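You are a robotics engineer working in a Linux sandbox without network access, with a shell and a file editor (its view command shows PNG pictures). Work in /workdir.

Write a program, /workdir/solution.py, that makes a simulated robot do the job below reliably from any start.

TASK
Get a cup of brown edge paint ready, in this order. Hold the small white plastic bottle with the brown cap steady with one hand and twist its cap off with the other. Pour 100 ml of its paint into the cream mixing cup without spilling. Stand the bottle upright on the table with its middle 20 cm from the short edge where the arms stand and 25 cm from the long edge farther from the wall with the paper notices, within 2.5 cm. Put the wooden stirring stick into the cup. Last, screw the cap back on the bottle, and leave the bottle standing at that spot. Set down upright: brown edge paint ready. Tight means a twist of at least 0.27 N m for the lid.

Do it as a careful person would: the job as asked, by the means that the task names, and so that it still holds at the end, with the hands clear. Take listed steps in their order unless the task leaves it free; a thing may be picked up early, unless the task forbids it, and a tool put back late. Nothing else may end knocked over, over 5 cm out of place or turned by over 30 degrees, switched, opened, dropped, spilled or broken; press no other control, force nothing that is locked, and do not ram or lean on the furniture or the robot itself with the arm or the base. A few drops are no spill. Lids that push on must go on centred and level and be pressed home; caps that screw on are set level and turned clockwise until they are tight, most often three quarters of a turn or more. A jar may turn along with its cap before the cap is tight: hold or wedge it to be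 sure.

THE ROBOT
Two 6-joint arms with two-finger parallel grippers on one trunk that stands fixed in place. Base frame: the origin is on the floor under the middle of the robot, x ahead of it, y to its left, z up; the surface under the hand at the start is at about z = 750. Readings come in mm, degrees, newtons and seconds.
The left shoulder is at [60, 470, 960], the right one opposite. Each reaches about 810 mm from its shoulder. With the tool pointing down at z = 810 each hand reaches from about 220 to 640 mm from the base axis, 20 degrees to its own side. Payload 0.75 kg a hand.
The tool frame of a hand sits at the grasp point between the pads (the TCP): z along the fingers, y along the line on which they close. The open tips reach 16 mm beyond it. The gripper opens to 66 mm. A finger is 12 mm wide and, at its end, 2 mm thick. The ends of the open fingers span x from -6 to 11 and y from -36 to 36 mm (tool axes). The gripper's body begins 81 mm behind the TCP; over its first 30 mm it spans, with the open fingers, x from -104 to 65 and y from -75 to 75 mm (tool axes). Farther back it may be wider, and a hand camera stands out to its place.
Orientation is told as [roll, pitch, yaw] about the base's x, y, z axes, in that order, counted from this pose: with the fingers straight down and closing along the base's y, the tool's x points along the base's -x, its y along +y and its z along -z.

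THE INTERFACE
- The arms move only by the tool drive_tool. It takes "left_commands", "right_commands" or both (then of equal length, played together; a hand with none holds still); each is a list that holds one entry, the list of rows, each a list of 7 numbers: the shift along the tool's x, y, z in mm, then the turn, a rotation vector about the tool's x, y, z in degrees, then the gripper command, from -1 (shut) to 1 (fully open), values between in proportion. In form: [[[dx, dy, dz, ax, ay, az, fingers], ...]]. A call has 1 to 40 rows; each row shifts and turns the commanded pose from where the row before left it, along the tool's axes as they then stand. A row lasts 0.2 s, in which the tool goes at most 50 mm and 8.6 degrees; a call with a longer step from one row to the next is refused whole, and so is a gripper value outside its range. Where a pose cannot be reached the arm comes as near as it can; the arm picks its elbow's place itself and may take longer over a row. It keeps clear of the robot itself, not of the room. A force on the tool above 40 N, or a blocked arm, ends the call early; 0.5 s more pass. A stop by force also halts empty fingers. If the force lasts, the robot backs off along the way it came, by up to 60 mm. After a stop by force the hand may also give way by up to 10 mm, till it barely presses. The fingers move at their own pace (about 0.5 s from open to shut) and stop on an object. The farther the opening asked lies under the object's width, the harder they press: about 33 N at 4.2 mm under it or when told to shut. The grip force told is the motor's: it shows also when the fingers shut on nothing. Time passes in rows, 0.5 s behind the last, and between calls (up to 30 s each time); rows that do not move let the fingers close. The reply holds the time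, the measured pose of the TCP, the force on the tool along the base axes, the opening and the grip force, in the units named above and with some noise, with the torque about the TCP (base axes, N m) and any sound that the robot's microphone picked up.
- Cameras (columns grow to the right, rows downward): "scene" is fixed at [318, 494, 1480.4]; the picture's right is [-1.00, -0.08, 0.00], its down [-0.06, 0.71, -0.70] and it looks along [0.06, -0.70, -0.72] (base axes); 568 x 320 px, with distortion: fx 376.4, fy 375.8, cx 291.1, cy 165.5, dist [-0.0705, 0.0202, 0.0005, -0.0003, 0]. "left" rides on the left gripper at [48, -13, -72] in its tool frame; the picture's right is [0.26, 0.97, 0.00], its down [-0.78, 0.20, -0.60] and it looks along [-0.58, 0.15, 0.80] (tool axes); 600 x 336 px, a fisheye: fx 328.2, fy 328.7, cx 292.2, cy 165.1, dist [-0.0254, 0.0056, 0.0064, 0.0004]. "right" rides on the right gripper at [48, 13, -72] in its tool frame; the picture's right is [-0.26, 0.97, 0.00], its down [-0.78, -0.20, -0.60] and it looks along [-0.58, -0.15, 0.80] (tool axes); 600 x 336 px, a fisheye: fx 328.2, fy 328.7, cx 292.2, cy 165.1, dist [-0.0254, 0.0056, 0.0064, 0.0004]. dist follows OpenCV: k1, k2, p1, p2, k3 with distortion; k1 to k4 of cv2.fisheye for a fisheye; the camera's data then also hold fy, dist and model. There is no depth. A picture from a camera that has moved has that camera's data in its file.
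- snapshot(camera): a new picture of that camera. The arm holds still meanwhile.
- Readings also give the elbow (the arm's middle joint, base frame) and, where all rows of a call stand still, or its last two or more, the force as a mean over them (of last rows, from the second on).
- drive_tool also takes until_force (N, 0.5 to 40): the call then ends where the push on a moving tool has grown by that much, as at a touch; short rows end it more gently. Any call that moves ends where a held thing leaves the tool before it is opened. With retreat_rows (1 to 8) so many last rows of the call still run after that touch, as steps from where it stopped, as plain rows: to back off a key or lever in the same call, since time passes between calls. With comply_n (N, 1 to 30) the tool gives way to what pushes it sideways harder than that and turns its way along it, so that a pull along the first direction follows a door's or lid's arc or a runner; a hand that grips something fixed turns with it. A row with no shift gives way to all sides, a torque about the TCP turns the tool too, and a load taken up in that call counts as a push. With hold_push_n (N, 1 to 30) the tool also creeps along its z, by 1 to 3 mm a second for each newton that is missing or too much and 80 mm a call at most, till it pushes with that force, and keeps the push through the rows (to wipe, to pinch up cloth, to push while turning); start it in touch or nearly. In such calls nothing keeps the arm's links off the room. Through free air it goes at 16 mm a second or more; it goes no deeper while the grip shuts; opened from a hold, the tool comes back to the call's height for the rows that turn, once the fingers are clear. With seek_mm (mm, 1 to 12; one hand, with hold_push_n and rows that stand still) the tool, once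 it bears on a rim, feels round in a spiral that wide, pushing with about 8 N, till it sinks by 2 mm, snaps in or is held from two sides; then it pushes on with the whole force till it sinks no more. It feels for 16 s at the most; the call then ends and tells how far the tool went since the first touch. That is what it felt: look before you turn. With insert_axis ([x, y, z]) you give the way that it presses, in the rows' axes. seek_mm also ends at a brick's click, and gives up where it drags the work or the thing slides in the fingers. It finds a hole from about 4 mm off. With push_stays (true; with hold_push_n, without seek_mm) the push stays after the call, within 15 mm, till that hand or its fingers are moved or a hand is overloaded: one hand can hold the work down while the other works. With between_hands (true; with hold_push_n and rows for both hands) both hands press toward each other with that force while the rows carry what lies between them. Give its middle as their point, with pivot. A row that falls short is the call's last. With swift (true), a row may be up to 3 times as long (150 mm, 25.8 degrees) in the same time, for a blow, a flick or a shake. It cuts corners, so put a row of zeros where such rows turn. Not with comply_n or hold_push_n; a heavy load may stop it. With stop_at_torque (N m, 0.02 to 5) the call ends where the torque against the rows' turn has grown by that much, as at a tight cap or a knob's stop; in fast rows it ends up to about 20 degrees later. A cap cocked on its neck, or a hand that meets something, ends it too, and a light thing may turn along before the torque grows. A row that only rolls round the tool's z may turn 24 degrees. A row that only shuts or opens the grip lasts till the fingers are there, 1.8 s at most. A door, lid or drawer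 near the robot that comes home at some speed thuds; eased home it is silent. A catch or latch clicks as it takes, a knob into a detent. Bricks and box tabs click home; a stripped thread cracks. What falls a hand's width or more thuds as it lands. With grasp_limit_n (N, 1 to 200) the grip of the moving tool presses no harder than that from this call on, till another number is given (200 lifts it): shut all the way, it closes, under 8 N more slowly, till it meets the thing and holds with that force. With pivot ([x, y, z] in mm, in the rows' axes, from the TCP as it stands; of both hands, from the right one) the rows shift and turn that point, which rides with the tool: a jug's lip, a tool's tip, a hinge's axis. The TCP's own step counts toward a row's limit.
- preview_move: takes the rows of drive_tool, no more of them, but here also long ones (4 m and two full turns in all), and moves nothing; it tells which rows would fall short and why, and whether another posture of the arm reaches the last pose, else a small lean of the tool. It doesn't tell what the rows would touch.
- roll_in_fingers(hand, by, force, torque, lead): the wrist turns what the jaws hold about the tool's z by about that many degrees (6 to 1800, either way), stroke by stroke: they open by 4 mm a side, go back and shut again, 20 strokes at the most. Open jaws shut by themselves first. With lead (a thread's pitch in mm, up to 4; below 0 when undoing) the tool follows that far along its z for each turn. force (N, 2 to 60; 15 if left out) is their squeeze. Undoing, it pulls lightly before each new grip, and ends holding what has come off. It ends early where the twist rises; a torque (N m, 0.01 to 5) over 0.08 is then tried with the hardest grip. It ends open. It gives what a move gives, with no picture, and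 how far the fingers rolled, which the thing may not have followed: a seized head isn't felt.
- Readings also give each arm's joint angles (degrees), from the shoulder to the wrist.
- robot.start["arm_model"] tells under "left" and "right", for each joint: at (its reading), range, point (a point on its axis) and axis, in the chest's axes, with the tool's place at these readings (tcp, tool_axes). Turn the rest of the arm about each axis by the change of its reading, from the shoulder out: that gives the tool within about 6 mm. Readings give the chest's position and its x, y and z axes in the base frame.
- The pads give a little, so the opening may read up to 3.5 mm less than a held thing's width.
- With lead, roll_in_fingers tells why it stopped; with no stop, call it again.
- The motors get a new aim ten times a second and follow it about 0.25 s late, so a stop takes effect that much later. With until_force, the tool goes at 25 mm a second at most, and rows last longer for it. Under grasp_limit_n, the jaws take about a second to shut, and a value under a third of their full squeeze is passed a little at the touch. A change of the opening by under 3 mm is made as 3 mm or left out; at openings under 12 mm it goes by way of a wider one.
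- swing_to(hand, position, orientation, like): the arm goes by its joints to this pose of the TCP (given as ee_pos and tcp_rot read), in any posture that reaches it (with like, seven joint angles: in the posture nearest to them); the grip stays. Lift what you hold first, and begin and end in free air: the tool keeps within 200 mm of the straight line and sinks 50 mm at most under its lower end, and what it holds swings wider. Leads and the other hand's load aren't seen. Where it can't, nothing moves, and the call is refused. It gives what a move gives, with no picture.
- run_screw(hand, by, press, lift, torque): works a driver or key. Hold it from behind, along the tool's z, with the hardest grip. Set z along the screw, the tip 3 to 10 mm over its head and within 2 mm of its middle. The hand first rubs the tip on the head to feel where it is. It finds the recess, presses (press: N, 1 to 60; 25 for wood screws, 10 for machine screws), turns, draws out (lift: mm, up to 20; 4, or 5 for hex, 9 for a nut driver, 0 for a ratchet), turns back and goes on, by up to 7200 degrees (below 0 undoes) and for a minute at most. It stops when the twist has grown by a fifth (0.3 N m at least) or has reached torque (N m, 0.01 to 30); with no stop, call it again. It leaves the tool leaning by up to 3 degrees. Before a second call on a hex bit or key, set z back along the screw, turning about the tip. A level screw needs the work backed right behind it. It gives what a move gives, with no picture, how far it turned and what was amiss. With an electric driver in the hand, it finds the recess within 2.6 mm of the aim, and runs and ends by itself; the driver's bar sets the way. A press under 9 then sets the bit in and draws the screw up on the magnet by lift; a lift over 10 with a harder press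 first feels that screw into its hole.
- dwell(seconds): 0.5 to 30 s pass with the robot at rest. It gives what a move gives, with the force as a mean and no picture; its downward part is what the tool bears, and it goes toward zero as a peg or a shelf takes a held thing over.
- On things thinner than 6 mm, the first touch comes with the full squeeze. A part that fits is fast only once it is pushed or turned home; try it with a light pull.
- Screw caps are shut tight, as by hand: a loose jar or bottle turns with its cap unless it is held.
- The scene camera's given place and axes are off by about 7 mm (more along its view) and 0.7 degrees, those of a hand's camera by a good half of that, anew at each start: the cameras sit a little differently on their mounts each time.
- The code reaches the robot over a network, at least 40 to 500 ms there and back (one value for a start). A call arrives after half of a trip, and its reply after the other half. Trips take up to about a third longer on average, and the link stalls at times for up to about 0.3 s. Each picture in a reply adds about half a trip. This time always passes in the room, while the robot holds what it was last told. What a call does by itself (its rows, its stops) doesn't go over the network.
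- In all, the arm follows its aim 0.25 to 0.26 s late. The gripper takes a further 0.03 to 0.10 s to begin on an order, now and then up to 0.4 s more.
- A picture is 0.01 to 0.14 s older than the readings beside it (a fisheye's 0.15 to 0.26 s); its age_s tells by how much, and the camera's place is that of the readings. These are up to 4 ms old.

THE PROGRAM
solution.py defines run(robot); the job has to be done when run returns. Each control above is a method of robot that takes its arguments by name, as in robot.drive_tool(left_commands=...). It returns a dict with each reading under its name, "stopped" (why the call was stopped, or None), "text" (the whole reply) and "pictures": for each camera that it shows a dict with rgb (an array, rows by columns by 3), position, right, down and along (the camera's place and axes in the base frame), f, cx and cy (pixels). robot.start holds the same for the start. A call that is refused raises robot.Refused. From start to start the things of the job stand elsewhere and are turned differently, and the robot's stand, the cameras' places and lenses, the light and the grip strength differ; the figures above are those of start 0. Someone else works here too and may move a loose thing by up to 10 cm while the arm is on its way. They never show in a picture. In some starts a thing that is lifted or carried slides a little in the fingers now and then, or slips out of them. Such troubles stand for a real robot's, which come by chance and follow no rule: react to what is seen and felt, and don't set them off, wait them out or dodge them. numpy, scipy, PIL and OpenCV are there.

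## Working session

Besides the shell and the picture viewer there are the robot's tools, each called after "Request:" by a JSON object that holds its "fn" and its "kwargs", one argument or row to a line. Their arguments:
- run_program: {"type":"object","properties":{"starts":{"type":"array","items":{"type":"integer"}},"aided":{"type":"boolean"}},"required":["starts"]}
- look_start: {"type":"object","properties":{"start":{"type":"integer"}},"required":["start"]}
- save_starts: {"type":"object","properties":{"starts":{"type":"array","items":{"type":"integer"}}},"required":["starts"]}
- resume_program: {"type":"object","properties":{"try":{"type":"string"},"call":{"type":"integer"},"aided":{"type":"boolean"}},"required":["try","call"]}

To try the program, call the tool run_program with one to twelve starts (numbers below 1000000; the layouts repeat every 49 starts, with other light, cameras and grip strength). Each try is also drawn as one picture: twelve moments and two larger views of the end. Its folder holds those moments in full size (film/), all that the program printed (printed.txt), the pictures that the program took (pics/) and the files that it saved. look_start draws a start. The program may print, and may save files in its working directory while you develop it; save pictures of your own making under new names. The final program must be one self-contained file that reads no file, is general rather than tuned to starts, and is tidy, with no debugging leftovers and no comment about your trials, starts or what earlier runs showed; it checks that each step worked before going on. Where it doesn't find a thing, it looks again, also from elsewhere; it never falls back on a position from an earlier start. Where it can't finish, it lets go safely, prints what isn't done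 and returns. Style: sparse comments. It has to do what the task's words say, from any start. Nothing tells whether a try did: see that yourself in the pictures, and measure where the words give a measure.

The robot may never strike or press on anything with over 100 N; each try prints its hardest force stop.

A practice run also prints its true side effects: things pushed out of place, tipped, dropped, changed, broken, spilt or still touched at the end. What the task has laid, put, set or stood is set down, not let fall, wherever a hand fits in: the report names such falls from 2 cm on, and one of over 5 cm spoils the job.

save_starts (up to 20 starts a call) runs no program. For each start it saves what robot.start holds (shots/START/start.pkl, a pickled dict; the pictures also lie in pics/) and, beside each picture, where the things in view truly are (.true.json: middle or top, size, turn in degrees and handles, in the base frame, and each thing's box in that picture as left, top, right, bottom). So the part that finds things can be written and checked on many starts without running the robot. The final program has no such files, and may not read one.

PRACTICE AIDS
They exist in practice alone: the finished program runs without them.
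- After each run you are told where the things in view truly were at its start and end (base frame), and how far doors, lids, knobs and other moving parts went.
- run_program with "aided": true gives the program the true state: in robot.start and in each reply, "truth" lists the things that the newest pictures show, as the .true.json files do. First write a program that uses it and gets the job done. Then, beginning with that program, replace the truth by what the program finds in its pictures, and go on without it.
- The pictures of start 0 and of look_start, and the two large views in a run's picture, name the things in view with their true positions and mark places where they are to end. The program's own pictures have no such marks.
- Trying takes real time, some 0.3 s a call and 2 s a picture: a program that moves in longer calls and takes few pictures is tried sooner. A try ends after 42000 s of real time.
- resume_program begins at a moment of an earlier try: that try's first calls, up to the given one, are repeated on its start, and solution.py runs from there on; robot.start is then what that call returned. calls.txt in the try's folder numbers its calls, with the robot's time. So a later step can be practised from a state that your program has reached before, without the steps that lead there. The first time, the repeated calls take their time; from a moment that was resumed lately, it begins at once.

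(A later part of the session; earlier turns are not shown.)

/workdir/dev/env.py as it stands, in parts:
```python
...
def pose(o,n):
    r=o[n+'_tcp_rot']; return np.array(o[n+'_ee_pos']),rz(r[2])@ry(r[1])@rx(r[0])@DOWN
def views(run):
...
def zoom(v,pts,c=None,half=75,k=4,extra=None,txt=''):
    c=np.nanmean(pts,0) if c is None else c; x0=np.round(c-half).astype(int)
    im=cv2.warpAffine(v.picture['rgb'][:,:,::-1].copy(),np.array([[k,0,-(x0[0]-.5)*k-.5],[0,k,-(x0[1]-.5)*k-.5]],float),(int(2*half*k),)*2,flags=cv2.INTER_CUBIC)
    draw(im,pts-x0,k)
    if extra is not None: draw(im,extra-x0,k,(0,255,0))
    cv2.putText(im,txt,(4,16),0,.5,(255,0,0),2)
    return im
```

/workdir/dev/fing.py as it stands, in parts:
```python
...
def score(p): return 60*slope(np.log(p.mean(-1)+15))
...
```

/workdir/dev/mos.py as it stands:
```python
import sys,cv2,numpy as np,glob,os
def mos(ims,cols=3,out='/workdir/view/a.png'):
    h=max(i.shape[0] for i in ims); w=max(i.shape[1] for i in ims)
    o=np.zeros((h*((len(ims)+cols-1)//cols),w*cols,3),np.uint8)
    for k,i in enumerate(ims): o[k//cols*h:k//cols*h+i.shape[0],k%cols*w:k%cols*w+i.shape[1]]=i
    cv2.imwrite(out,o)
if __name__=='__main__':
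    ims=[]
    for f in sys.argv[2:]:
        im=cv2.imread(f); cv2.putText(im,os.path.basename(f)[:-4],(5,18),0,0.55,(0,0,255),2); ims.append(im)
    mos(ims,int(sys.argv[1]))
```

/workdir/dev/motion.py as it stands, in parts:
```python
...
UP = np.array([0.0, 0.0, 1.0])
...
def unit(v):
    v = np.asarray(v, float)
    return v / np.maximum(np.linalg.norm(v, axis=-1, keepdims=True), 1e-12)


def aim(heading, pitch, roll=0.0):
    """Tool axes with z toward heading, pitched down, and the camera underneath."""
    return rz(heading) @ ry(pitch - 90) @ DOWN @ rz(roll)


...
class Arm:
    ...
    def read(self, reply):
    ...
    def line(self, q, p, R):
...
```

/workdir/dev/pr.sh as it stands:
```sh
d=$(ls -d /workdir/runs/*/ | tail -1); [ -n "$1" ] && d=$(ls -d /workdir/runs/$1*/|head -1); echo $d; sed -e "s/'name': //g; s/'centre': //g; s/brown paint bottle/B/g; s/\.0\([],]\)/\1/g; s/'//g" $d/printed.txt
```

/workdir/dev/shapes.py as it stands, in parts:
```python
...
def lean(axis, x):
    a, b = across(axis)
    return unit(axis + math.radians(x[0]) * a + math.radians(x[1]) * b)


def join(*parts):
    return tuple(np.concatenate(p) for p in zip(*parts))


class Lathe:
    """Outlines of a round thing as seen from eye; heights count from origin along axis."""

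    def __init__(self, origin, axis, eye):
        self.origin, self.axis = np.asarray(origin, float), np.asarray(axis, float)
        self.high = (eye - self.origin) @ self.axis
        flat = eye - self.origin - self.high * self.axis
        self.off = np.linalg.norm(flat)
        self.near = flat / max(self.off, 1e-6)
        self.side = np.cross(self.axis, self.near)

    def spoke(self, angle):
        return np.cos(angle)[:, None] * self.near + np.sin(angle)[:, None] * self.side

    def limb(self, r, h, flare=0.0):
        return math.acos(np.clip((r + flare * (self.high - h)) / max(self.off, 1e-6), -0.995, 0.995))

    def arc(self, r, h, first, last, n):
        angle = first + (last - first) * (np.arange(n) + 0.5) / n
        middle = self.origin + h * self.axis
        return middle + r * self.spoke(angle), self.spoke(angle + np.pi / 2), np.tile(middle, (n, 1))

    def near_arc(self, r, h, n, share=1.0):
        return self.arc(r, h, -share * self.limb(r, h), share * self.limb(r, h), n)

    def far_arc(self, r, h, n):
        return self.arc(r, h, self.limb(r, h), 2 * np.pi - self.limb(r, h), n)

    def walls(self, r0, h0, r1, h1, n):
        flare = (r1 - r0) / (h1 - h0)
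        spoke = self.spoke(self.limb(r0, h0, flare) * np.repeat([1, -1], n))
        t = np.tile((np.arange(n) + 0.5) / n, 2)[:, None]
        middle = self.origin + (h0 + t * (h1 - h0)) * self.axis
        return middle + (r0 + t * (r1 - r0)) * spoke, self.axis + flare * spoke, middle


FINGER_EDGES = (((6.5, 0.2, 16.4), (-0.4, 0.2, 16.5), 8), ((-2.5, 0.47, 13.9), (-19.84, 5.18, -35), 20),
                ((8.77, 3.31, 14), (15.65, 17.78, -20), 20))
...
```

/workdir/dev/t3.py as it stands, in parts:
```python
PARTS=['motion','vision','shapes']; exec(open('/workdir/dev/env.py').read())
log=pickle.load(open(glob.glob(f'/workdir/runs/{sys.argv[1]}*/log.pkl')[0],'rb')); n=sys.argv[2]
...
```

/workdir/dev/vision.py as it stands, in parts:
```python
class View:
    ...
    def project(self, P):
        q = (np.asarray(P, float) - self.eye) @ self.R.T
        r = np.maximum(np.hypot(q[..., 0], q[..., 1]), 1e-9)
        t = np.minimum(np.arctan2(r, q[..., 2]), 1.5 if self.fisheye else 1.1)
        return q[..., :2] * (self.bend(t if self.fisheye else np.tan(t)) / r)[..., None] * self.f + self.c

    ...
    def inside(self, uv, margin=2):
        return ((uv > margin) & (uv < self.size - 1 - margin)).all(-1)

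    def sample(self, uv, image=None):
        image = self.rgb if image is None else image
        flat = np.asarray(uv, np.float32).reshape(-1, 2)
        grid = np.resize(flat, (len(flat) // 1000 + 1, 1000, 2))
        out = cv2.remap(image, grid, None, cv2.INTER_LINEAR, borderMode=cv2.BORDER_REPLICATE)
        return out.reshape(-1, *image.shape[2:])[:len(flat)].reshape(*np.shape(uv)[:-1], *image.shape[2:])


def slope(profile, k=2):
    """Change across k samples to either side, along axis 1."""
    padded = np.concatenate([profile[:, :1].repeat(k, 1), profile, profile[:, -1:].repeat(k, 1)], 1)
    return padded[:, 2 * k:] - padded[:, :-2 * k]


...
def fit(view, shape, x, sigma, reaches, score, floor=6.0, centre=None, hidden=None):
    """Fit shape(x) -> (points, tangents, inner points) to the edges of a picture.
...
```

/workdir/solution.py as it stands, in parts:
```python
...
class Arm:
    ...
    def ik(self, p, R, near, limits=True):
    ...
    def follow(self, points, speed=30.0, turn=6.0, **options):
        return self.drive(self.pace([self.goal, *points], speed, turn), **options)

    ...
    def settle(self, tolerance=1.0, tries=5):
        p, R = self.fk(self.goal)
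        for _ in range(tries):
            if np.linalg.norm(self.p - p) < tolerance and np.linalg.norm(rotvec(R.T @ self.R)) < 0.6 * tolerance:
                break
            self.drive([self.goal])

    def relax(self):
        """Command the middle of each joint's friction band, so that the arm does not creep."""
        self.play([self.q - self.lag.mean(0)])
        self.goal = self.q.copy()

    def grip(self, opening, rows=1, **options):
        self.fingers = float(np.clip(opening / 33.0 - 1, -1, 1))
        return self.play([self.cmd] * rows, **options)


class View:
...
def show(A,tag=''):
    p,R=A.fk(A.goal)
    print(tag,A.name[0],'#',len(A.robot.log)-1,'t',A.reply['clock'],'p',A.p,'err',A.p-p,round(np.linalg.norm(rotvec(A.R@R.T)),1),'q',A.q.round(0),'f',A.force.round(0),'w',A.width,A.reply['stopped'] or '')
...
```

```bash
cd /workdir && sh dev/pr.sh | cut -c1-140 | head -62; cat > /tmp/a.py <<'E'
PARTS=['motion','vision','shapes']; exec(open('/workdir/dev/env.py').read())
A=views('012')
ims=[]
for v in A:
    if v.cam=='right' and v.i>33:
        im=cv2.resize(v.picture['rgb'][20:220,200:420,::-1],None,fx=1.4,fy=1.4,interpolation=cv2.INTER_CUBIC)
        cv2.putText(im,f"{v.i}",(2,14),0,.45,(0,0,255),1); ims.append(im)
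mos(ims[:12],6)
E
python3 /tmp/a.py
```

```text
/workdir/runs/012_start0/
 l # 4 t 10.5 p [345.1 -66.9 846.5] err [ 0.59 -0.51 -0.21] 0.3 q [-65.  43. 103. -15. -45.   8.] f [ 2.  1. -7.] w 66.1 
   truth [{B, [400, -135, 824], yaw: -90, tilt: 0}, {lid, [400, -135, 893], yaw: -90, tilt: 0}]
 l # 6 t 13.7 p [ 396.6 -141.4  826.7] err [-0.08 -0.5  -0.68] 0.2 q [-64.  57.  76. -16. -32.  12.] f [-10.  20.   7.] w 66.1 
[[-0.2  -0.59 -0.37  0.04  0.24  0.05]
 [ 0.14  1.81  0.16 -0.05  0.55  0.05]]
 l # 8 t 16.0 p [ 396.8 -141.8  827. ] err [ 0.1 -0.2  0.2] 0.0 q [-64.  57.  76. -16. -31.  12.] f [-4.  6.  1.] w 50.8 
   truth [{B, [400, -135, 824], yaw: -90, tilt: 0}, {lid, [400, -135, 894], yaw: -90, tilt: 0}]
 r # 13 t 23.2 p [ 399.1 -134.8 1003.7] err [-0.9  0.2 -0.3] 0.2 q [ 45.  24.  67.  -0.  89. 160.] f [15. 16.  3.] w 66.1 
   truth [{B, [401, -135, 824], yaw: -90, tilt: 0}, {lid, [401, -135, 894], yaw: -90, tilt: 0}]
cap [ 405.1  -132.17  894.21    0.47] 0.9714285714285714
 r # 18 t 27.4 p [ 404.7 -133.3  933.3] err [ 0.24  0.22 -0.91] 0.3 q [ 44.  27.  76.   0.  77. 159.] f [-12. -11.  -2.] w 66.1 
   truth [{B, [401, -135, 824], yaw: -90, tilt: 0}, {lid, [401, -135, 894], yaw: -90, tilt: 0}]
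cap [ 402.86 -131.95  892.72    2.3 ] 0.9571428571428572
 r # 25 t 33.7 p [ 402.  -133.9  898.9] err [-0.22 -0.59 -0.82] 0.2 q [ 44.  28.  80.   0.  71. 160.] f [-0. -1.  4.] w 66.1 
[[-0.17 -0.44 -0.5  -0.34 -0.15 -0.07]
 [ 0.21  1.78  0.33 -0.05  0.35  0.2 ]]
   truth [{B, [401, -135, 824], yaw: -90, tilt: 0}, {lid, [401, -135, 894], yaw: -90, tilt: 0}]
cap [ 401.78 -130.98  892.05    3.11] 0.9285714285714286
[ 2.59 -0.45  6.64]
 r # 28 t 36.2 p [ 401.3 -133.1  898.8] err [0.2 0.4 0.1] 0.2 q [ 45.  28.  80.   0.  71. 160.] f [2. 2. 0.] w 31.9 
   truth [{B, [401, -135, 824], yaw: -90, tilt: 0}, {lid, [401, -135, 894], yaw: -90, tilt: 0}]
 r # 31 t 46.4 p [ 403.4 -135.4  902.2] err [ 2.3 -1.9  3.5] 0.8 q [  44.   28.   80.   -0.   72. -170.] f [7. 5. 2.] w 31.9 
   truth [{B, [401, -135, 825], yaw: -89, tilt: 3}, {lid, [403, -138, 898], yaw: -120, tilt: 3}]
 r # 34 t 48.7 p [ 400.8 -132.8  923.9] err [-0.5  0.3  0.1] 0.1 q [  45.   27.   78.    0.   76. -170.] f [ 2.  0. -9.] w 31.9 
   truth [{B, [401, -135, 825], yaw: -89, tilt: 2}, {lid, [401, -135, 920], yaw: -120, tilt: 3}]
 r # 42 t 55.0 p [ 401.9 -132.8  959. ] err [0.6 0.3 0.2] 0.2 q [  45.   26.   73.    0.   81. -170.] f [ 0.  1. -7.] w 31.9 
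   truth [{B, [400, -135, 825], yaw: -89, tilt: 2}, {lid, [402, -135, 955], yaw: -119, tilt: 3}]
 r # 45 t 57.1 p [ 401.2 -133.2  938. ] err [-0.1 -0.1 -0.8] 0.2 q [  45.   27.   76.    0.   78. -170.] f [3. 2. 7.] w 31.9 
   truth [{B, [400, -135, 825], yaw: -89, tilt: 2}, {lid, [401, -136, 933], yaw: -119, tilt: 3}]
 r # 48 t 59.0 p [ 400.7 -133.1  924.1] err [-0.6  0.  -0.7] 0.0 q [  45.   27.   78.    0.   76. -170.] f [2. 2. 7.] w 31.9 
   truth [{B, [400, -135, 825], yaw: -89, tilt: 2}, {lid, [401, -136, 919], yaw: -120, tilt: 3}]
 r # 51 t 60.6 p [ 401.1 -132.8  919.6] err [-0.2  0.3  0.8] 0.0 q [  45.   27.   78.    0.   75. -170.] f [3. 2. 6.] w 31.9 
   truth [{B, [400, -135, 825], yaw: -89, tilt: 2}, {lid, [401, -135, 914], yaw: -120, tilt: 3}]
 r # 54 t 62.3 p [ 401.1 -132.9  915.3] err [-0.2  0.2  1.5] 0.1 q [  45.   28.   79.    0.   74. -170.] f [2. 2. 5.] w 31.9 
   truth [{B, [400, -135, 825], yaw: -89, tilt: 2}, {lid, [401, -135, 911], yaw: -120, tilt: 3}]
 r # 57 t 64.0 p [ 401.8 -132.4  913. ] err [0.5 0.7 4.2] 0.4 q [  45.   28.   79.    0.   73. -170.] f [ 8.  9. 15.] w 31.9 
   truth [{B, [401, -135, 825], yaw: -89, tilt: 2}, {lid, [402, -135, 908], yaw: -120, tilt: 3}]
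 r # 60 t 65.8 p [ 402.8 -131.7  913. ] err [1.5 1.4 9.2] 1.0 q [  45.   27.   79.   -0.   73. -170.] f [ 8.  8. 19.] w 31.9 
   truth [{B, [401, -135, 825], yaw: -89, tilt: 2}, {lid, [403, -134, 908], yaw: -120, tilt: 3}]
 r # 63 t 67.5 p [ 403.2 -131.5  913.1] err [ 1.9  1.6 14.3] 1.5 q [  45.   27.   80.   -0.   72. -170.] f [ 6.  6. 22.] w 31.9 
   truth [{B, [402, -134, 825], yaw: -89, tilt: 2}, {lid, [403, -134, 909], yaw: -120, tilt: 3}]
 r # 66 t 69.2 p [ 404.8 -130.7  913.1] err [ 3.5  2.4 19.3] 2.0 q [  45.   27.   80.   -0.   72. -170.] f [ 6.  5. 26.] w 31.9 
   truth [{B, [402, -134, 825], yaw: -89, tilt: 3}, {lid, [404, -133, 909], yaw: -120, tilt: 3}]
 r # 69 t 71.4 p [ 407.2 -130.6  913.2] err [ 5.9  2.5 19.4] 2.7 q [  44.   27.   80.   -0.   71. -150.] f [ 7.  6. 26.] w 31.9 
[-0.74, 0.21, 0.08] []
   truth [{B, [401, -135, 825], yaw: -89, tilt: 2}, {lid, [407, -133, 909], yaw: -139, tilt: 3}]
 r # 70 t 73.2 p [ 409.2 -132.   913.1] err [ 7.9  1.1 19.3] 3.0 q [  44.   27.   80.   -0.   70. -131.] f [ 2. -2. 20.] w 31.9 
[-0.25, 0.08, 0.09] []
   truth [{B, [400, -136, 825], yaw: -90, tilt: 2}, {lid, [409, -134, 909], yaw: -159, tilt: 3}]
 r # 71 t 75.0 p [ 410.8 -135.1  913.1] err [ 9.5 -2.  19.3] 2.7 q [  44.   27.   80.   -1.   71. -111.] f [ 9.  1. 21.] w 31.7 
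[-0.27, 0.35, 0.07] []
   truth [{B, [398, -136, 825], yaw: -90, tilt: 3}, {lid, [411, -138, 909], yaw: -179, tilt: 3}]
 r # 72 t 76.8 p [ 413.3 -138.2  913.3] err [12.  -5.1 19.5] 2.7 q [ 44.  27.  80.  -1.  71. -91.] f [ 7. -3. 22.] w 31.7 
[-0.29, 0.07, 0.27] []
   truth [{B, [397, -136, 825], yaw: -90, tilt: 3}, {lid, [413, -141, 909], yaw: 161, tilt: 3}]
 r # 73 t 78.6 p [ 416.2 -141.1  913. ] err [14.9 -8.  19.2] 2.8 q [ 43.  27.  80.  -1.  71. -71.] f [ 7. -6. 22.] w 31.7 
[0.19, 0.12, 0.25] []
   truth [{B, [398, -136, 825], yaw: -90, tilt: 2}, {lid, [416, -144, 908], yaw: 140, tilt: 3}]
 r # 74 t 80.4 p [ 416.5 -142.9  912.7] err [15.2 -9.8 18.9] 2.7 q [ 43.  27.  80.  -1.  71. -51.] f [ 8. -7. 23.] w 31.7 
[-0.33, 0.23, 0.29] []
   truth [{B, [398, -135, 824], yaw: -90, tilt: 1}, {lid, [416, -145, 908], yaw: 120, tilt: 2}]
```

View /workdir/view/a.png

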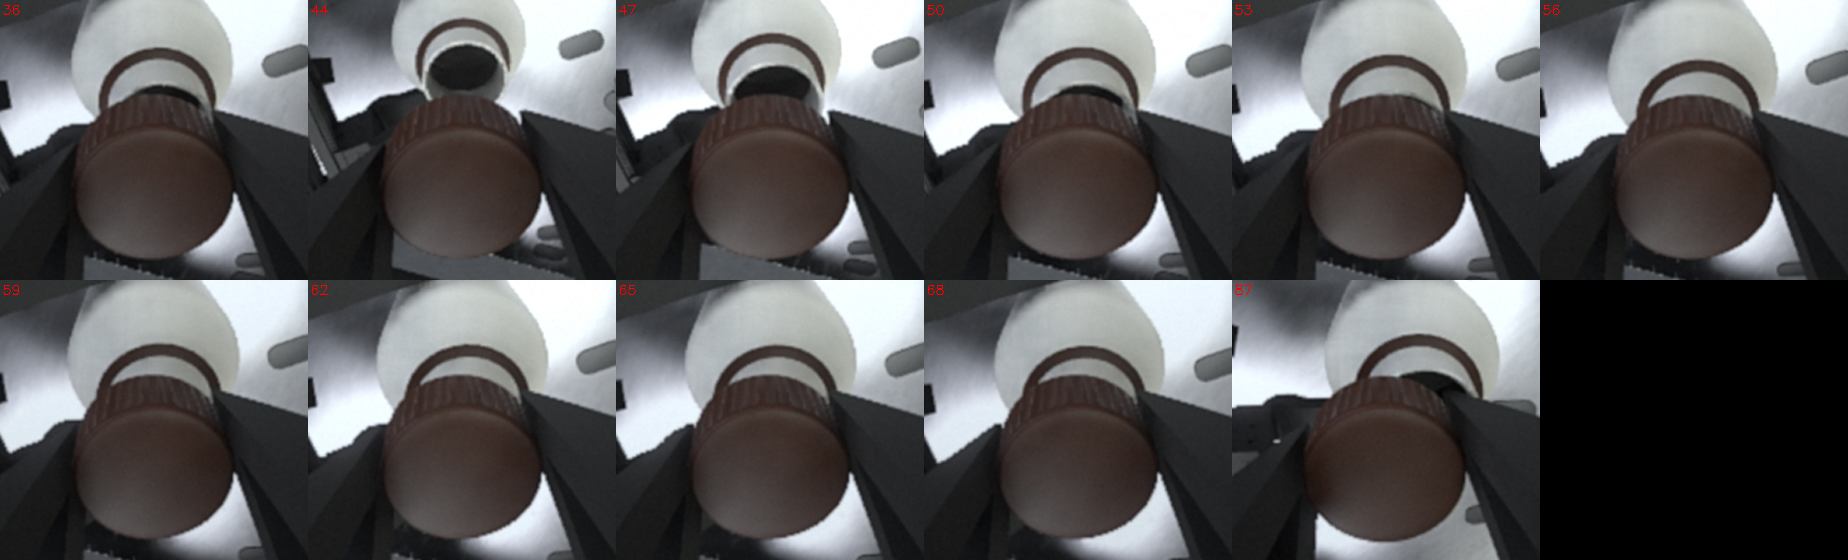

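```bash
cd /workdir && cat > /tmp/a.py <<'E'
PARTS=['motion','vision','shapes']; exec(open('/workdir/dev/env.py').read())
A={v.i:v for v in views('011')}; Bv={v.i:v for v in views('012')}
def edge(p):
    l=np.log(p+10); m=l.mean(-1,keepdims=True)
    return 100*np.sqrt((slope(m)**2).sum(-1)+9*(slope(l-m)**2).sum(-1))
ims=[]
print([(i,v.cam) for i,v in Bv.items()][:8])
v=A[161]
def shape(x):
    L=Lathe(x[:3],lean(np.array([.8,.6,0.03]),x[3:5]),v.eye)
    rn,hn,hc,rr,hr=x[5:10]
    a=L.walls(rn,-17,rn,-1,8); b=L.walls(28,hc,rn,hn,14); c=L.walls(28,-146,28,hc-2,20)
    return join(a,b,c,L.near_arc(rn,0,16),L.near_arc(rr,hr+1,16,.9),L.near_arc(rr,hr-1,16,.9),L.near_arc(28,-148,16))
def hid(P):
    uv=v.project(P); return (uv[:,1]>85)&(uv[:,0]>250)|(uv[:,1]>125)
x,met,seen=fit(v,shape,[484,-15,897,0,0,14,-22,-43,16.3,-19],[20,20,20,5,5,2,4,4,1,3],(14,10,8,5,4,3,2,2),edge,floor=3,hidden=hid); print(x,met.sum()/seen.sum())
ims.append(zoom(v,fit.debug[4],c=np.array([285,90]),half=95,k=4))
v=Bv[5]; ims.append(zoom(v,np.zeros((0,2)),c=np.array([290,170]),half=166,k=2.3))
mos(ims,2)
E
python3 /tmp/a.py
```

```text
[(5, 'left'), (9, 'left'), (14, 'right'), (19, 'right'), (27, 'right'), (29, 'right'), (32, 'left'), (33, 'right')]
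[471.79  -8.26 891.31   0.26  -8.02  18.87 -21.06 -44.84  16.31 -16.83] 0.8194444444444444
```

View /workdir/view/a.png

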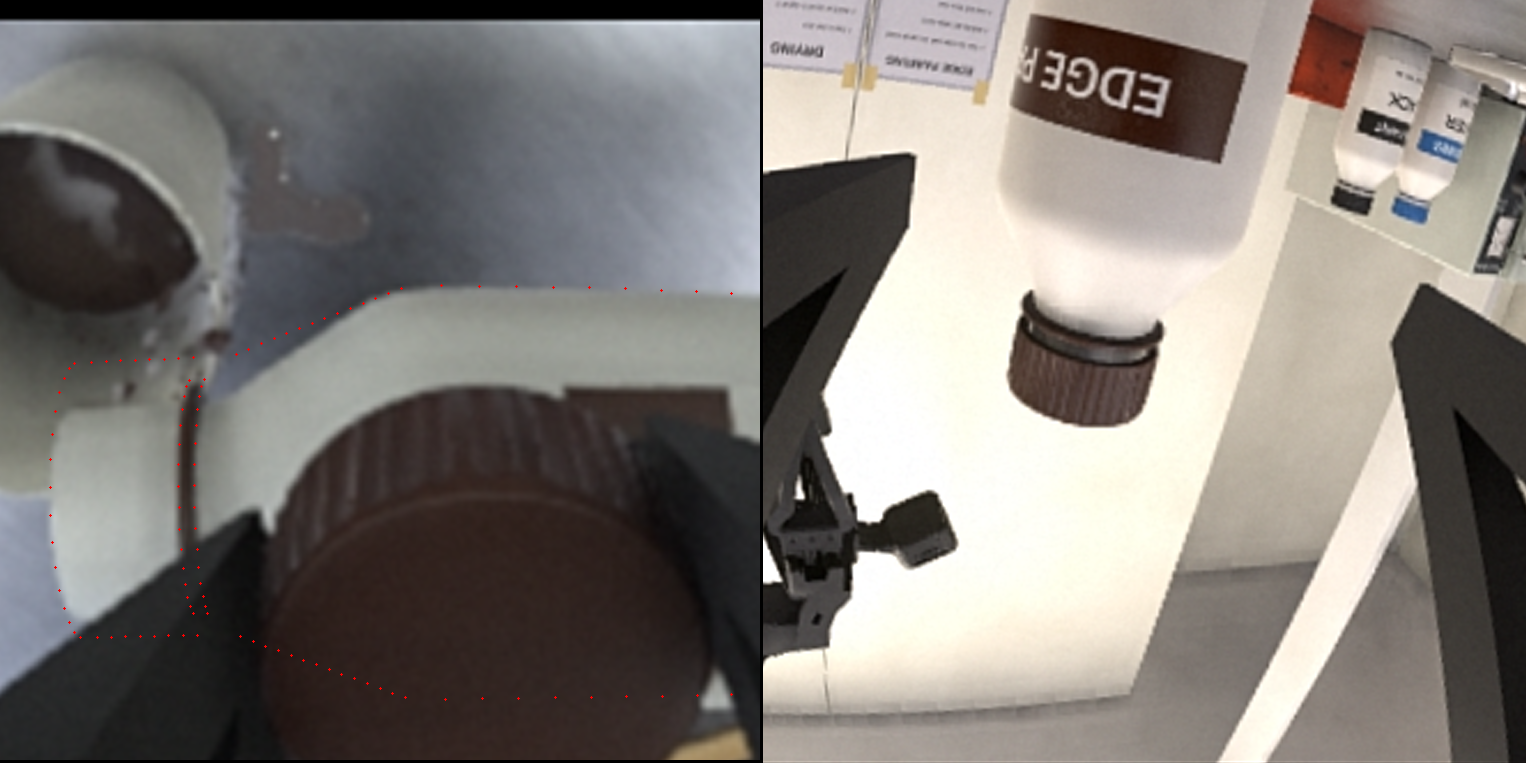

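```bash
cd /workdir && python3 - <<'E'
s=open('dev/shapes.py').read()
a=s.index("def join("); b=s.index("FINGER_EDGES =")
s=s[:a]+'''def join(*parts):
    return tuple(np.concatenate(p, -2) for p in zip(*parts))


class Lathe:
    """Outlines of a round thing as seen from eye; heights count along axis from origin, which may be many places."""

    def __init__(self, origin, axis, eye):
        self.origin, self.axis = np.asarray(origin, float)[..., None, :], np.asarray(axis, float)
        self.high = (eye - self.origin) @ self.axis
        flat = eye - self.origin - self.high[..., None] * self.axis
        self.off = np.maximum(np.linalg.norm(flat, axis=-1), 1e-6)
        self.near = flat / self.off[..., None]
        self.side = np.cross(self.axis, self.near)

    def spoke(self, angle):
        return np.cos(angle)[..., None] * self.near + np.sin(angle)[..., None] * self.side

    def limb(self, r, h, flare=0.0):
        return np.arccos(np.clip((r + flare * (self.high - h)) / self.off, -0.995, 0.995))

    def arc(self, r, h, first, last, n):
        angle = first + (last - first) * (np.arange(n) + 0.5) / n
        middle, spoke = self.origin + h * self.axis, self.spoke(angle)
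        return middle + r * spoke, self.spoke(angle + np.pi / 2), middle + 0.9 * r * spoke

    def near_arc(self, r, h, n, share=1.0):
        return self.arc(r, h, -share * self.limb(r, h), share * self.limb(r, h), n)

    def far_arc(self, r, h, n):
        return self.arc(r, h, self.limb(r, h), 2 * np.pi - self.limb(r, h), n)

    def walls(self, r0, h0, r1, h1, n):
        flare = (r1 - r0) / (h1 - h0)
        spoke = self.spoke(self.limb(r0, h0, flare) * np.repeat([1, -1], n))
        t = np.tile((np.arange(n) + 0.5) / n, 2)[:, None]
        middle = self.origin + (h0 + t * (h1 - h0)) * self.axis
        return middle + (r0 + t * (r1 - r0)) * spoke, self.axis + flare * spoke, middle


'''+s[b:]
open('dev/shapes.py','w').write(s)
E
cat > /tmp/a.py <<'E'
PARTS=['motion','vision','shapes']; exec(open('/workdir/dev/env.py').read())
A={v.i:v for v in views('011')}; Bv={v.i:v for v in views('012')}; Cv={v.i:v for v in views('009')}
print([(i,v.cam) for i,v in Cv.items()][:8])
def edge(p):
    l=np.log(p+10); m=l.mean(-1,keepdims=True)
    return 100*np.sqrt((slope(m)**2).sum(-1)+9*(slope(l-m)**2).sum(-1))
def ridge(p):
    g=p.mean(-1); return slope(slope(g,2),2)/2
names='rn hn hc rr hr rb rcap hcapb hcapt rrim'.split()
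S=np.array([14.3,126,103,16,130,28,16.8,135,151,13.8])
def parts(v,x,S,ax,kind):
    rn,hn,hc,rr,hr,rb,rcap,hb,ht,rim=S
    L=Lathe(x[:3]-130*lean(ax,x[3:5]),lean(ax,x[3:5]),v.eye); P=[]
    if kind=='side':
        P+=[(L.walls(rb,60,rb,hc-4,14),edge),(L.walls(rb,hc,rn,hn,16),edge),(L.near_arc(rr,hr,20,.85),ridge),(L.walls(rcap,hb+1,rcap,ht-3,8),edge),(L.near_arc(rcap-.5,ht,16),edge)]
    if kind=='lying':
        P+=[(L.walls(rb,5,rb,hc-4,20),edge),(L.walls(rb,hc,rn,hn,16),edge),(L.near_arc(rr,hr,20,.85),ridge),(L.walls(rn,133,rn,147,8),edge),(L.near_arc(rb,0,12),edge),(L.near_arc(rn,148,16),edge)]
    if kind=='top':
        P+=[(L.walls(rb,5,rb,hc-4,10),edge),(L.near_arc(rr,hr,30,1.2),ridge),(L.arc(rim,148,-1.5,1.5,20),lambda p:-ridge(p)),(L.near_arc(rb,0,12),edge),(L.arc(rim,148,1.5,4.78,20),lambda p:-ridge(p))]
    return P
def hid(v,P):
    uv=v.project(P)
    if v.cam=='left': return uv[:,0]<215
    return (uv[:,1]>88)&(uv[:,0]>248)|(uv[:,1]>122+np.maximum(0,255-uv[:,0])*.7)
items=[[Bv[5],'side',UP,[396,-139,881,0,0]],[Cv[[i for i in Cv][0]],'side',UP,[396,-139,881,0,0]],[Cv[[i for i in Cv][1]],'side',UP,[396,-139,881,0,0]],
 [Bv[44],'top',UP,[401,-131,879,0,0]],[Bv[47],'top',UP,[401,-131,879,0,0]],[Bv[36],'top',UP,[401,-131,879,0,0]],[A[49],'top',UP,[403,-133,879,0,0]]]
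for i in (97,127,161,186):
    v=A[i]; p,R=pose(v.last,'left'); G=aim(-55,12); ax=R@G.T@UP
    items.append([v,'lying',ax,[*(p+R@G.T@[0,0,43]-3*R[:,2]+[8,1,-1]),0,0]])
def find(v,part,score,reach):
    P,T,inner=part; uv=v.project(P); n=unit(v.project(P+.1*T)-uv)[:,::-1]*[1,-1]
    st=np.arange(-reach-3,reach+3.1,.5); s=score(v.sample(uv[:,None]+n[:,None]*st[:,None])); k=6+np.argmax((s*np.exp(-.5*(st/reach)**2))[:,6:-6],1); i=np.arange(len(k))
    a,b,c=s[i,k-1],s[i,k],s[i,k+1]; f=st[k]+.25*np.clip((c-a)/np.maximum(2*b-a-c,1e-6),-1,1)
    return uv+n*f[:,None],n,(b>4)&v.inside(uv)&~hid(v,P)
X=np.array([it[3] for it in items],float); S0=S.copy()
for reach,free in ((16,0),(12,0),(8,0),(6,1),(4,1),(3,1),(2,1),(2,1)):
    obs=[[np.concatenate(z) for z in zip(*[find(v,p,sc,reach) for p,sc in parts(v,x,S,ax,k)])] for (v,k,ax,_),x in zip(items,X)]
    def res(z):
        s=z[:len(S)]; out=[(s-S0)/np.array([1,3,3,1,3,.01,1,3,.01,1])*(.3 if free else 100)]
        for (v,k,ax,_),x,(uv,n,ok) in zip(items,z[len(S):].reshape(-1,5),obs):
            out.append(((v.project(join(*[p for p,_ in parts(v,x,s,ax,k)])[0])-uv)*n).sum(1)*ok); out.append(x[3:]/3*.3)
        return np.concatenate(out)
    z=least_squares(res,np.r_[S,X.ravel()],loss='cauchy',f_scale=max(.4,reach/6),max_nfev=12).x; S=z[:len(S)]; X=z[len(S):].reshape(-1,5)
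print(dict(zip(names,S.round(2)))); print(X)
ims=[]
for (v,k,ax,_),x in zip(items,X):
    uv=v.project(join(*[p for p,_ in parts(v,x,S,ax,k)])[0]); h=130 if k=='side' else 75; ims.append(zoom(v,uv,c=v.project(x[:3]-10*ax),half=h,k=400/2/h))
mos(ims,4)
E
python3 /tmp/a.py
```

```text
[(8, 'left'), (11, 'left'), (19, 'left'), (26, 'right'), (28, 'right'), (35, 'right'), (37, 'left'), (38, 'right')]
{'rn': np.float64(14.07), 'hn': np.float64(128.28), 'hc': np.float64(104.93), 'rr': np.float64(16.15), 'hr': np.float64(130.61), 'rb': np.float64(28.0), 'rcap': np.float64(16.52), 'hcapb': np.float64(134.92), 'hcapt': np.float64(151.0), 'rrim': np.float64(13.43)}
[[ 393.01 -141.06  877.33    2.48    1.44]
 [ 391.84 -140.69  876.87    1.31    0.65]
 [ 392.57 -140.05  875.14    1.97    1.35]
 [ 404.82 -134.51  878.93   -0.95    0.92]
 [ 404.1  -134.36  880.16   -0.91    0.56]
 [ 403.84 -133.88  880.8    -0.74    0.54]
 [ 402.78 -129.84  875.48    0.58    1.67]
 [ 459.    -19.    876.84   -1.8     0.35]
 [ 458.39  -19.5   877.57   -1.74   -0.54]
 [ 459.42  -20.62  894.12   -1.11   -1.12]
 [ 462.49  -18.5   888.59   -2.82   -2.17]]
```

View /workdir/view/a.png

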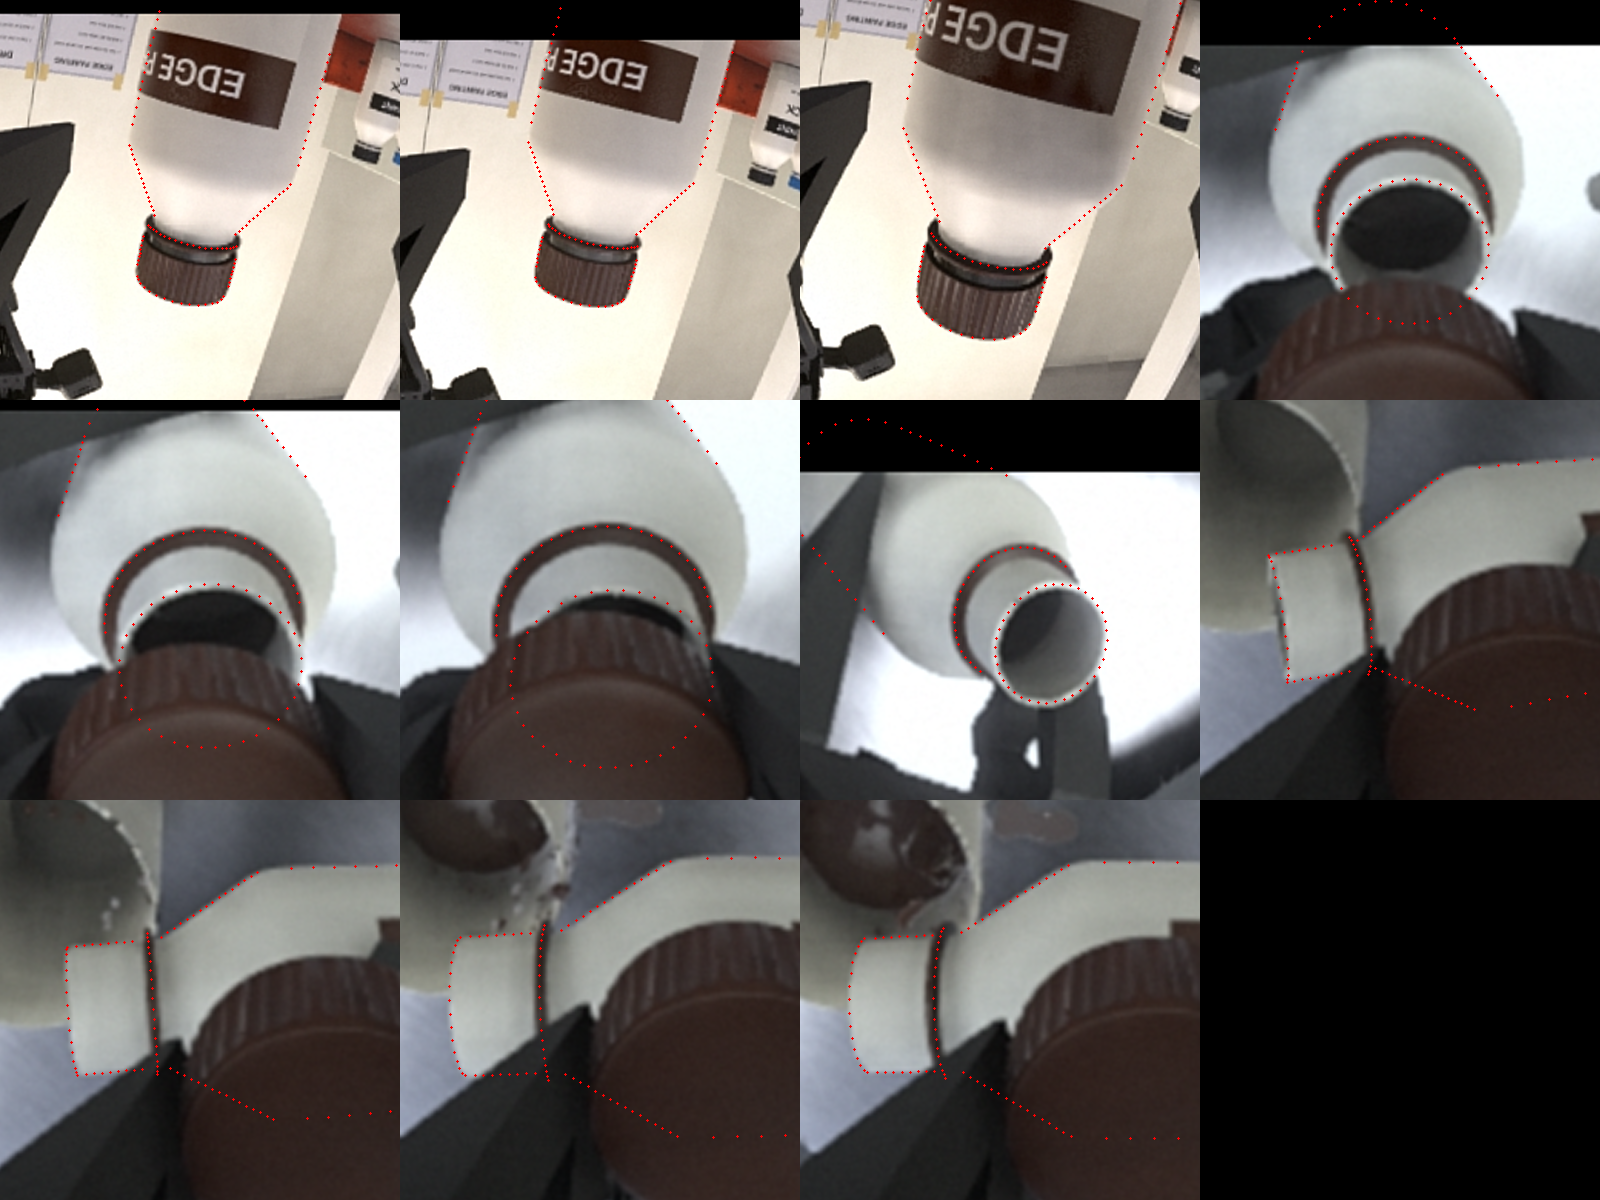

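```bash
cd /workdir && cat > dev/x6.py <<'E'
def body(robot):
    L,R=Arm(robot,'left'),Arm(robot,'right')
    R.follow([np.array([10,0,90,0,90,0.])])
    G=aim(-75,20)
    q1=L.ik(np.array([260,20,980.]),G,np.array([0,0,0,0,-30,0.]))
    qa=q1.copy(); qa[3]=0; qa[5]=0; qa[4]=-25; qb=L.goal.copy(); qb[3]=0
    L.follow([qb,qa,q1]); L.settle(); L.relax(); show(L)
    v=View(robot.snapshot(camera='left')['pictures']['left'])
    c=v.eye+330*v.R[2]-[0,0,100]; print(c)
    q=R.ik(c,aim(45,90),R.goal); print(q)
    h=math.degrees(math.atan2(v.R[2][1],v.R[2][0]))
    for w in (66,33):
        R.grip(w)
        for a in (0,45,90,135,180,270) if w==66 else (0,90):
            q=R.ik(c,aim(h+a,90),np.r_[q[:5],0]); q[5]=np.clip(q[5],-170,170); R.follow([q],turn=8); R.settle(); show(R); robot.snapshot(camera='left')
E
cat dev/{motion,vision,shapes,logw,x6}.py > solution.py
```

```text
(no output)
```

Request:
{"fn": "run_program", "kwargs": {
  "starts": [0],
  "aided": true
}}

```text
start 0: the program ran to its end; ended at 54 s after 40 calls; force stops 0; side effects: none; picture: runs/013_start0/film.png
truly, at the start (base frame, mm): brown paint bottle middle [400.0, -135.0, 824.0], turned -90.0 degrees; mixing cup middle [480.0, -2.0, 795.0], turned -35.0 degrees; steel table top [830.0, -220.0, 750.0], turned -90.0 degrees; stirring stick middle [256.0, 54.0, 752.0], turned 70.0 degrees; lid middle [400.0, -135.0, 893.0], turned -90.0 degrees; leather tab middle [382.0, -270.0, 754.0], turned 33.0 degrees; leather tab middle [419.0, -258.0, 758.0], turned 1.0 degrees; leather tab middle [370.0, -275.0, 752.0], turned 75.0 degrees; leather tab middle [339.0, -272.0, 751.0], turned -40.0 degrees; leather tab middle [347.0, -286.0, 753.0], turned -79.0 degrees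; leather tab middle [409.0, -277.0, 757.0], turned 5.0 degrees; leather tab middle [378.0, -317.0, 761.0], turned 74.0 degrees; leather tab middle [399.0, -224.0, 751.0], turned -45.0 degrees; leather tab middle [416.0, -268.0, 756.0], turned -33.0 degrees; leather tab middle [408.0, -299.0, 758.0], turned -36.0 degrees; leather tab middle [365.0, -298.0, 751.0], turned -96.0 degrees
truly, at the end (base frame, mm): brown paint bottle middle [400.0, -135.0, 824.0], turned -90.0 degrees; mixing cup middle [480.0, -2.0, 795.0], turned -35.0 degrees; steel table top [830.0, -220.0, 750.0], turned -90.0 degrees; stirring stick middle [256.0, 54.0, 752.0], turned 70.0 degrees; lid middle [400.0, -135.0, 893.0], turned -90.0 degrees; leather tab middle [399.0, -224.0, 751.0], turned -45.0 degrees; leather tab middle [382.0, -270.0, 754.0], turned 33.0 degrees; leather tab middle [419.0, -258.0, 758.0], turned 1.0 degrees; leather tab middle [370.0, -275.0, 752.0], turned 75.0 degrees; leather tab middle [339.0, -272.0, 751.0], turned -40.0 degrees; leather tab middle [416.0, -268.0, 756.0], turned -33.0 degrees; leather tab middle [409.0, -277.0, 757.0], turned 5.0 degrees; leather tab middle [347.0, -286.0, 753.0], turned -79.0 degrees; leather tab middle [426.0, -253.0, 753.0], turned 3.0 degrees; leather tab middle [408.0, -271.0, 752.0], turned 15.0 degrees; leather tab middle [445.0, -270.0, 758.0], turned -39.0 degrees
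truly, parts that move: pink paint box flap turns from 0 (shut) to 115 (open) degrees: -0 at the start, -0 to -0 on the way, -0 at the end
 l # 6 t 10.8 p [259.9  19.5 980.6] err [ 0.  0. -0.] 0.0 q [-61.   6. 127.  32. -26. -24.] f [ 2.  1. -3.] w 66.1 
[ 354.7  -192.51  949.87]
[43.28 11.62 96.21  0.   72.17 -1.72]
 r # 14 t 19.6 p [ 355.4 -192.2  948.9] err [ 0.7   0.31 -0.97] 0.2 q [ 43.  12.  96.   0.  72. 109.] f [12. 12.  1.] w 66.1 
 r # 17 t 22.8 p [ 354.9 -192.5  949.3] err [ 0.2   0.01 -0.57] 0.4 q [43. 12. 96.  0. 72. 64.] f [-10. -10.  -2.] w 66.1 
 r # 21 t 26.8 p [ 355.3 -191.9  949.7] err [ 0.6   0.61 -0.17] 0.3 q [43. 12. 96. -0. 72. 19.] f [ 4.  3. -7.] w 66.1 
 r # 25 t 30.8 p [ 354.2 -192.4  949.8] err [-0.5   0.11 -0.07] 0.2 q [ 43.  12.  96.   0.  72. -26.] f [-6. -6. -0.] w 66.1 
 r # 28 t 34.0 p [ 355.2 -192.4  949.6] err [ 0.5   0.11 -0.27] 0.3 q [ 43.  12.  96.   0.  72. -71.] f [-3. -2.  2.] w 66.1 
 r # 31 t 38.4 p [ 354.5 -192.   949.5] err [-0.2   0.51 -0.37] 0.3 q [  43.   12.   96.   -0.   72. -160.] f [-10. -10.  -0.] w 66.1 
 r # 35 t 48.2 p [ 354.4 -192.2  949.7] err [-0.3   0.31 -0.17] 0.1 q [ 43.  12.  96.   0.  72. 109.] f [11. 11. -2.] w 32.9 
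 r # 39 t 53.4 p [ 355.5 -192.   950. ] err [0.8  0.51 0.13] 0.1 q [43. 12. 96.  0. 72. 19.] f [-9. -9.  0.] w 32.9
```

```bash
cd /workdir && cat > /tmp/a.py <<'E'
PARTS=['motion','vision','shapes']; exec(open('/workdir/dev/env.py').read())
V=views('013')[1:]
ims=[]
for v in [V[i] for i in (0,2,4,5,6)]:
    p,R=pose(v.last,'right'); d=(p-v.eye)@R; ax=0 if abs(d[1])>abs(d[0]) else 1
    k=2.4; a,z=np.meshgrid(np.arange(-130,130,1/k),np.arange(-270,40,1/k)); P=np.zeros(a.shape+(3,)); P[...,ax]=a; P[...,2]=z
    im=v.sample(v.project(P@R.T+p))[...,::-1]; im=np.clip((im/255)**.6*255,0,255).astype(np.uint8).copy()
    for t in range(-120,130,20): cv2.line(im,(int((t+130)*k),0),(int((t+130)*k),999),(0,0,255) if t==0 else (255,200,0),1); cv2.putText(im,str(t),(int((t+130)*k),12),0,.35,(0,0,255))
    for t in range(-260,40,20): cv2.line(im,(0,int((t+270)*k)),(999,int((t+270)*k)),(0,0,255) if t==0 else (255,200,0),1); cv2.putText(im,str(t),(0,int((t+270)*k)),0,.35,(0,0,255))
    cv2.putText(im,'xy'[ax]+str(d.round()),(60,730),0,.6,(0,0,255),2); ims.append(im)
mos(ims[:3],3)
E
python3 /tmp/a.py
```

```text
(no output)
```

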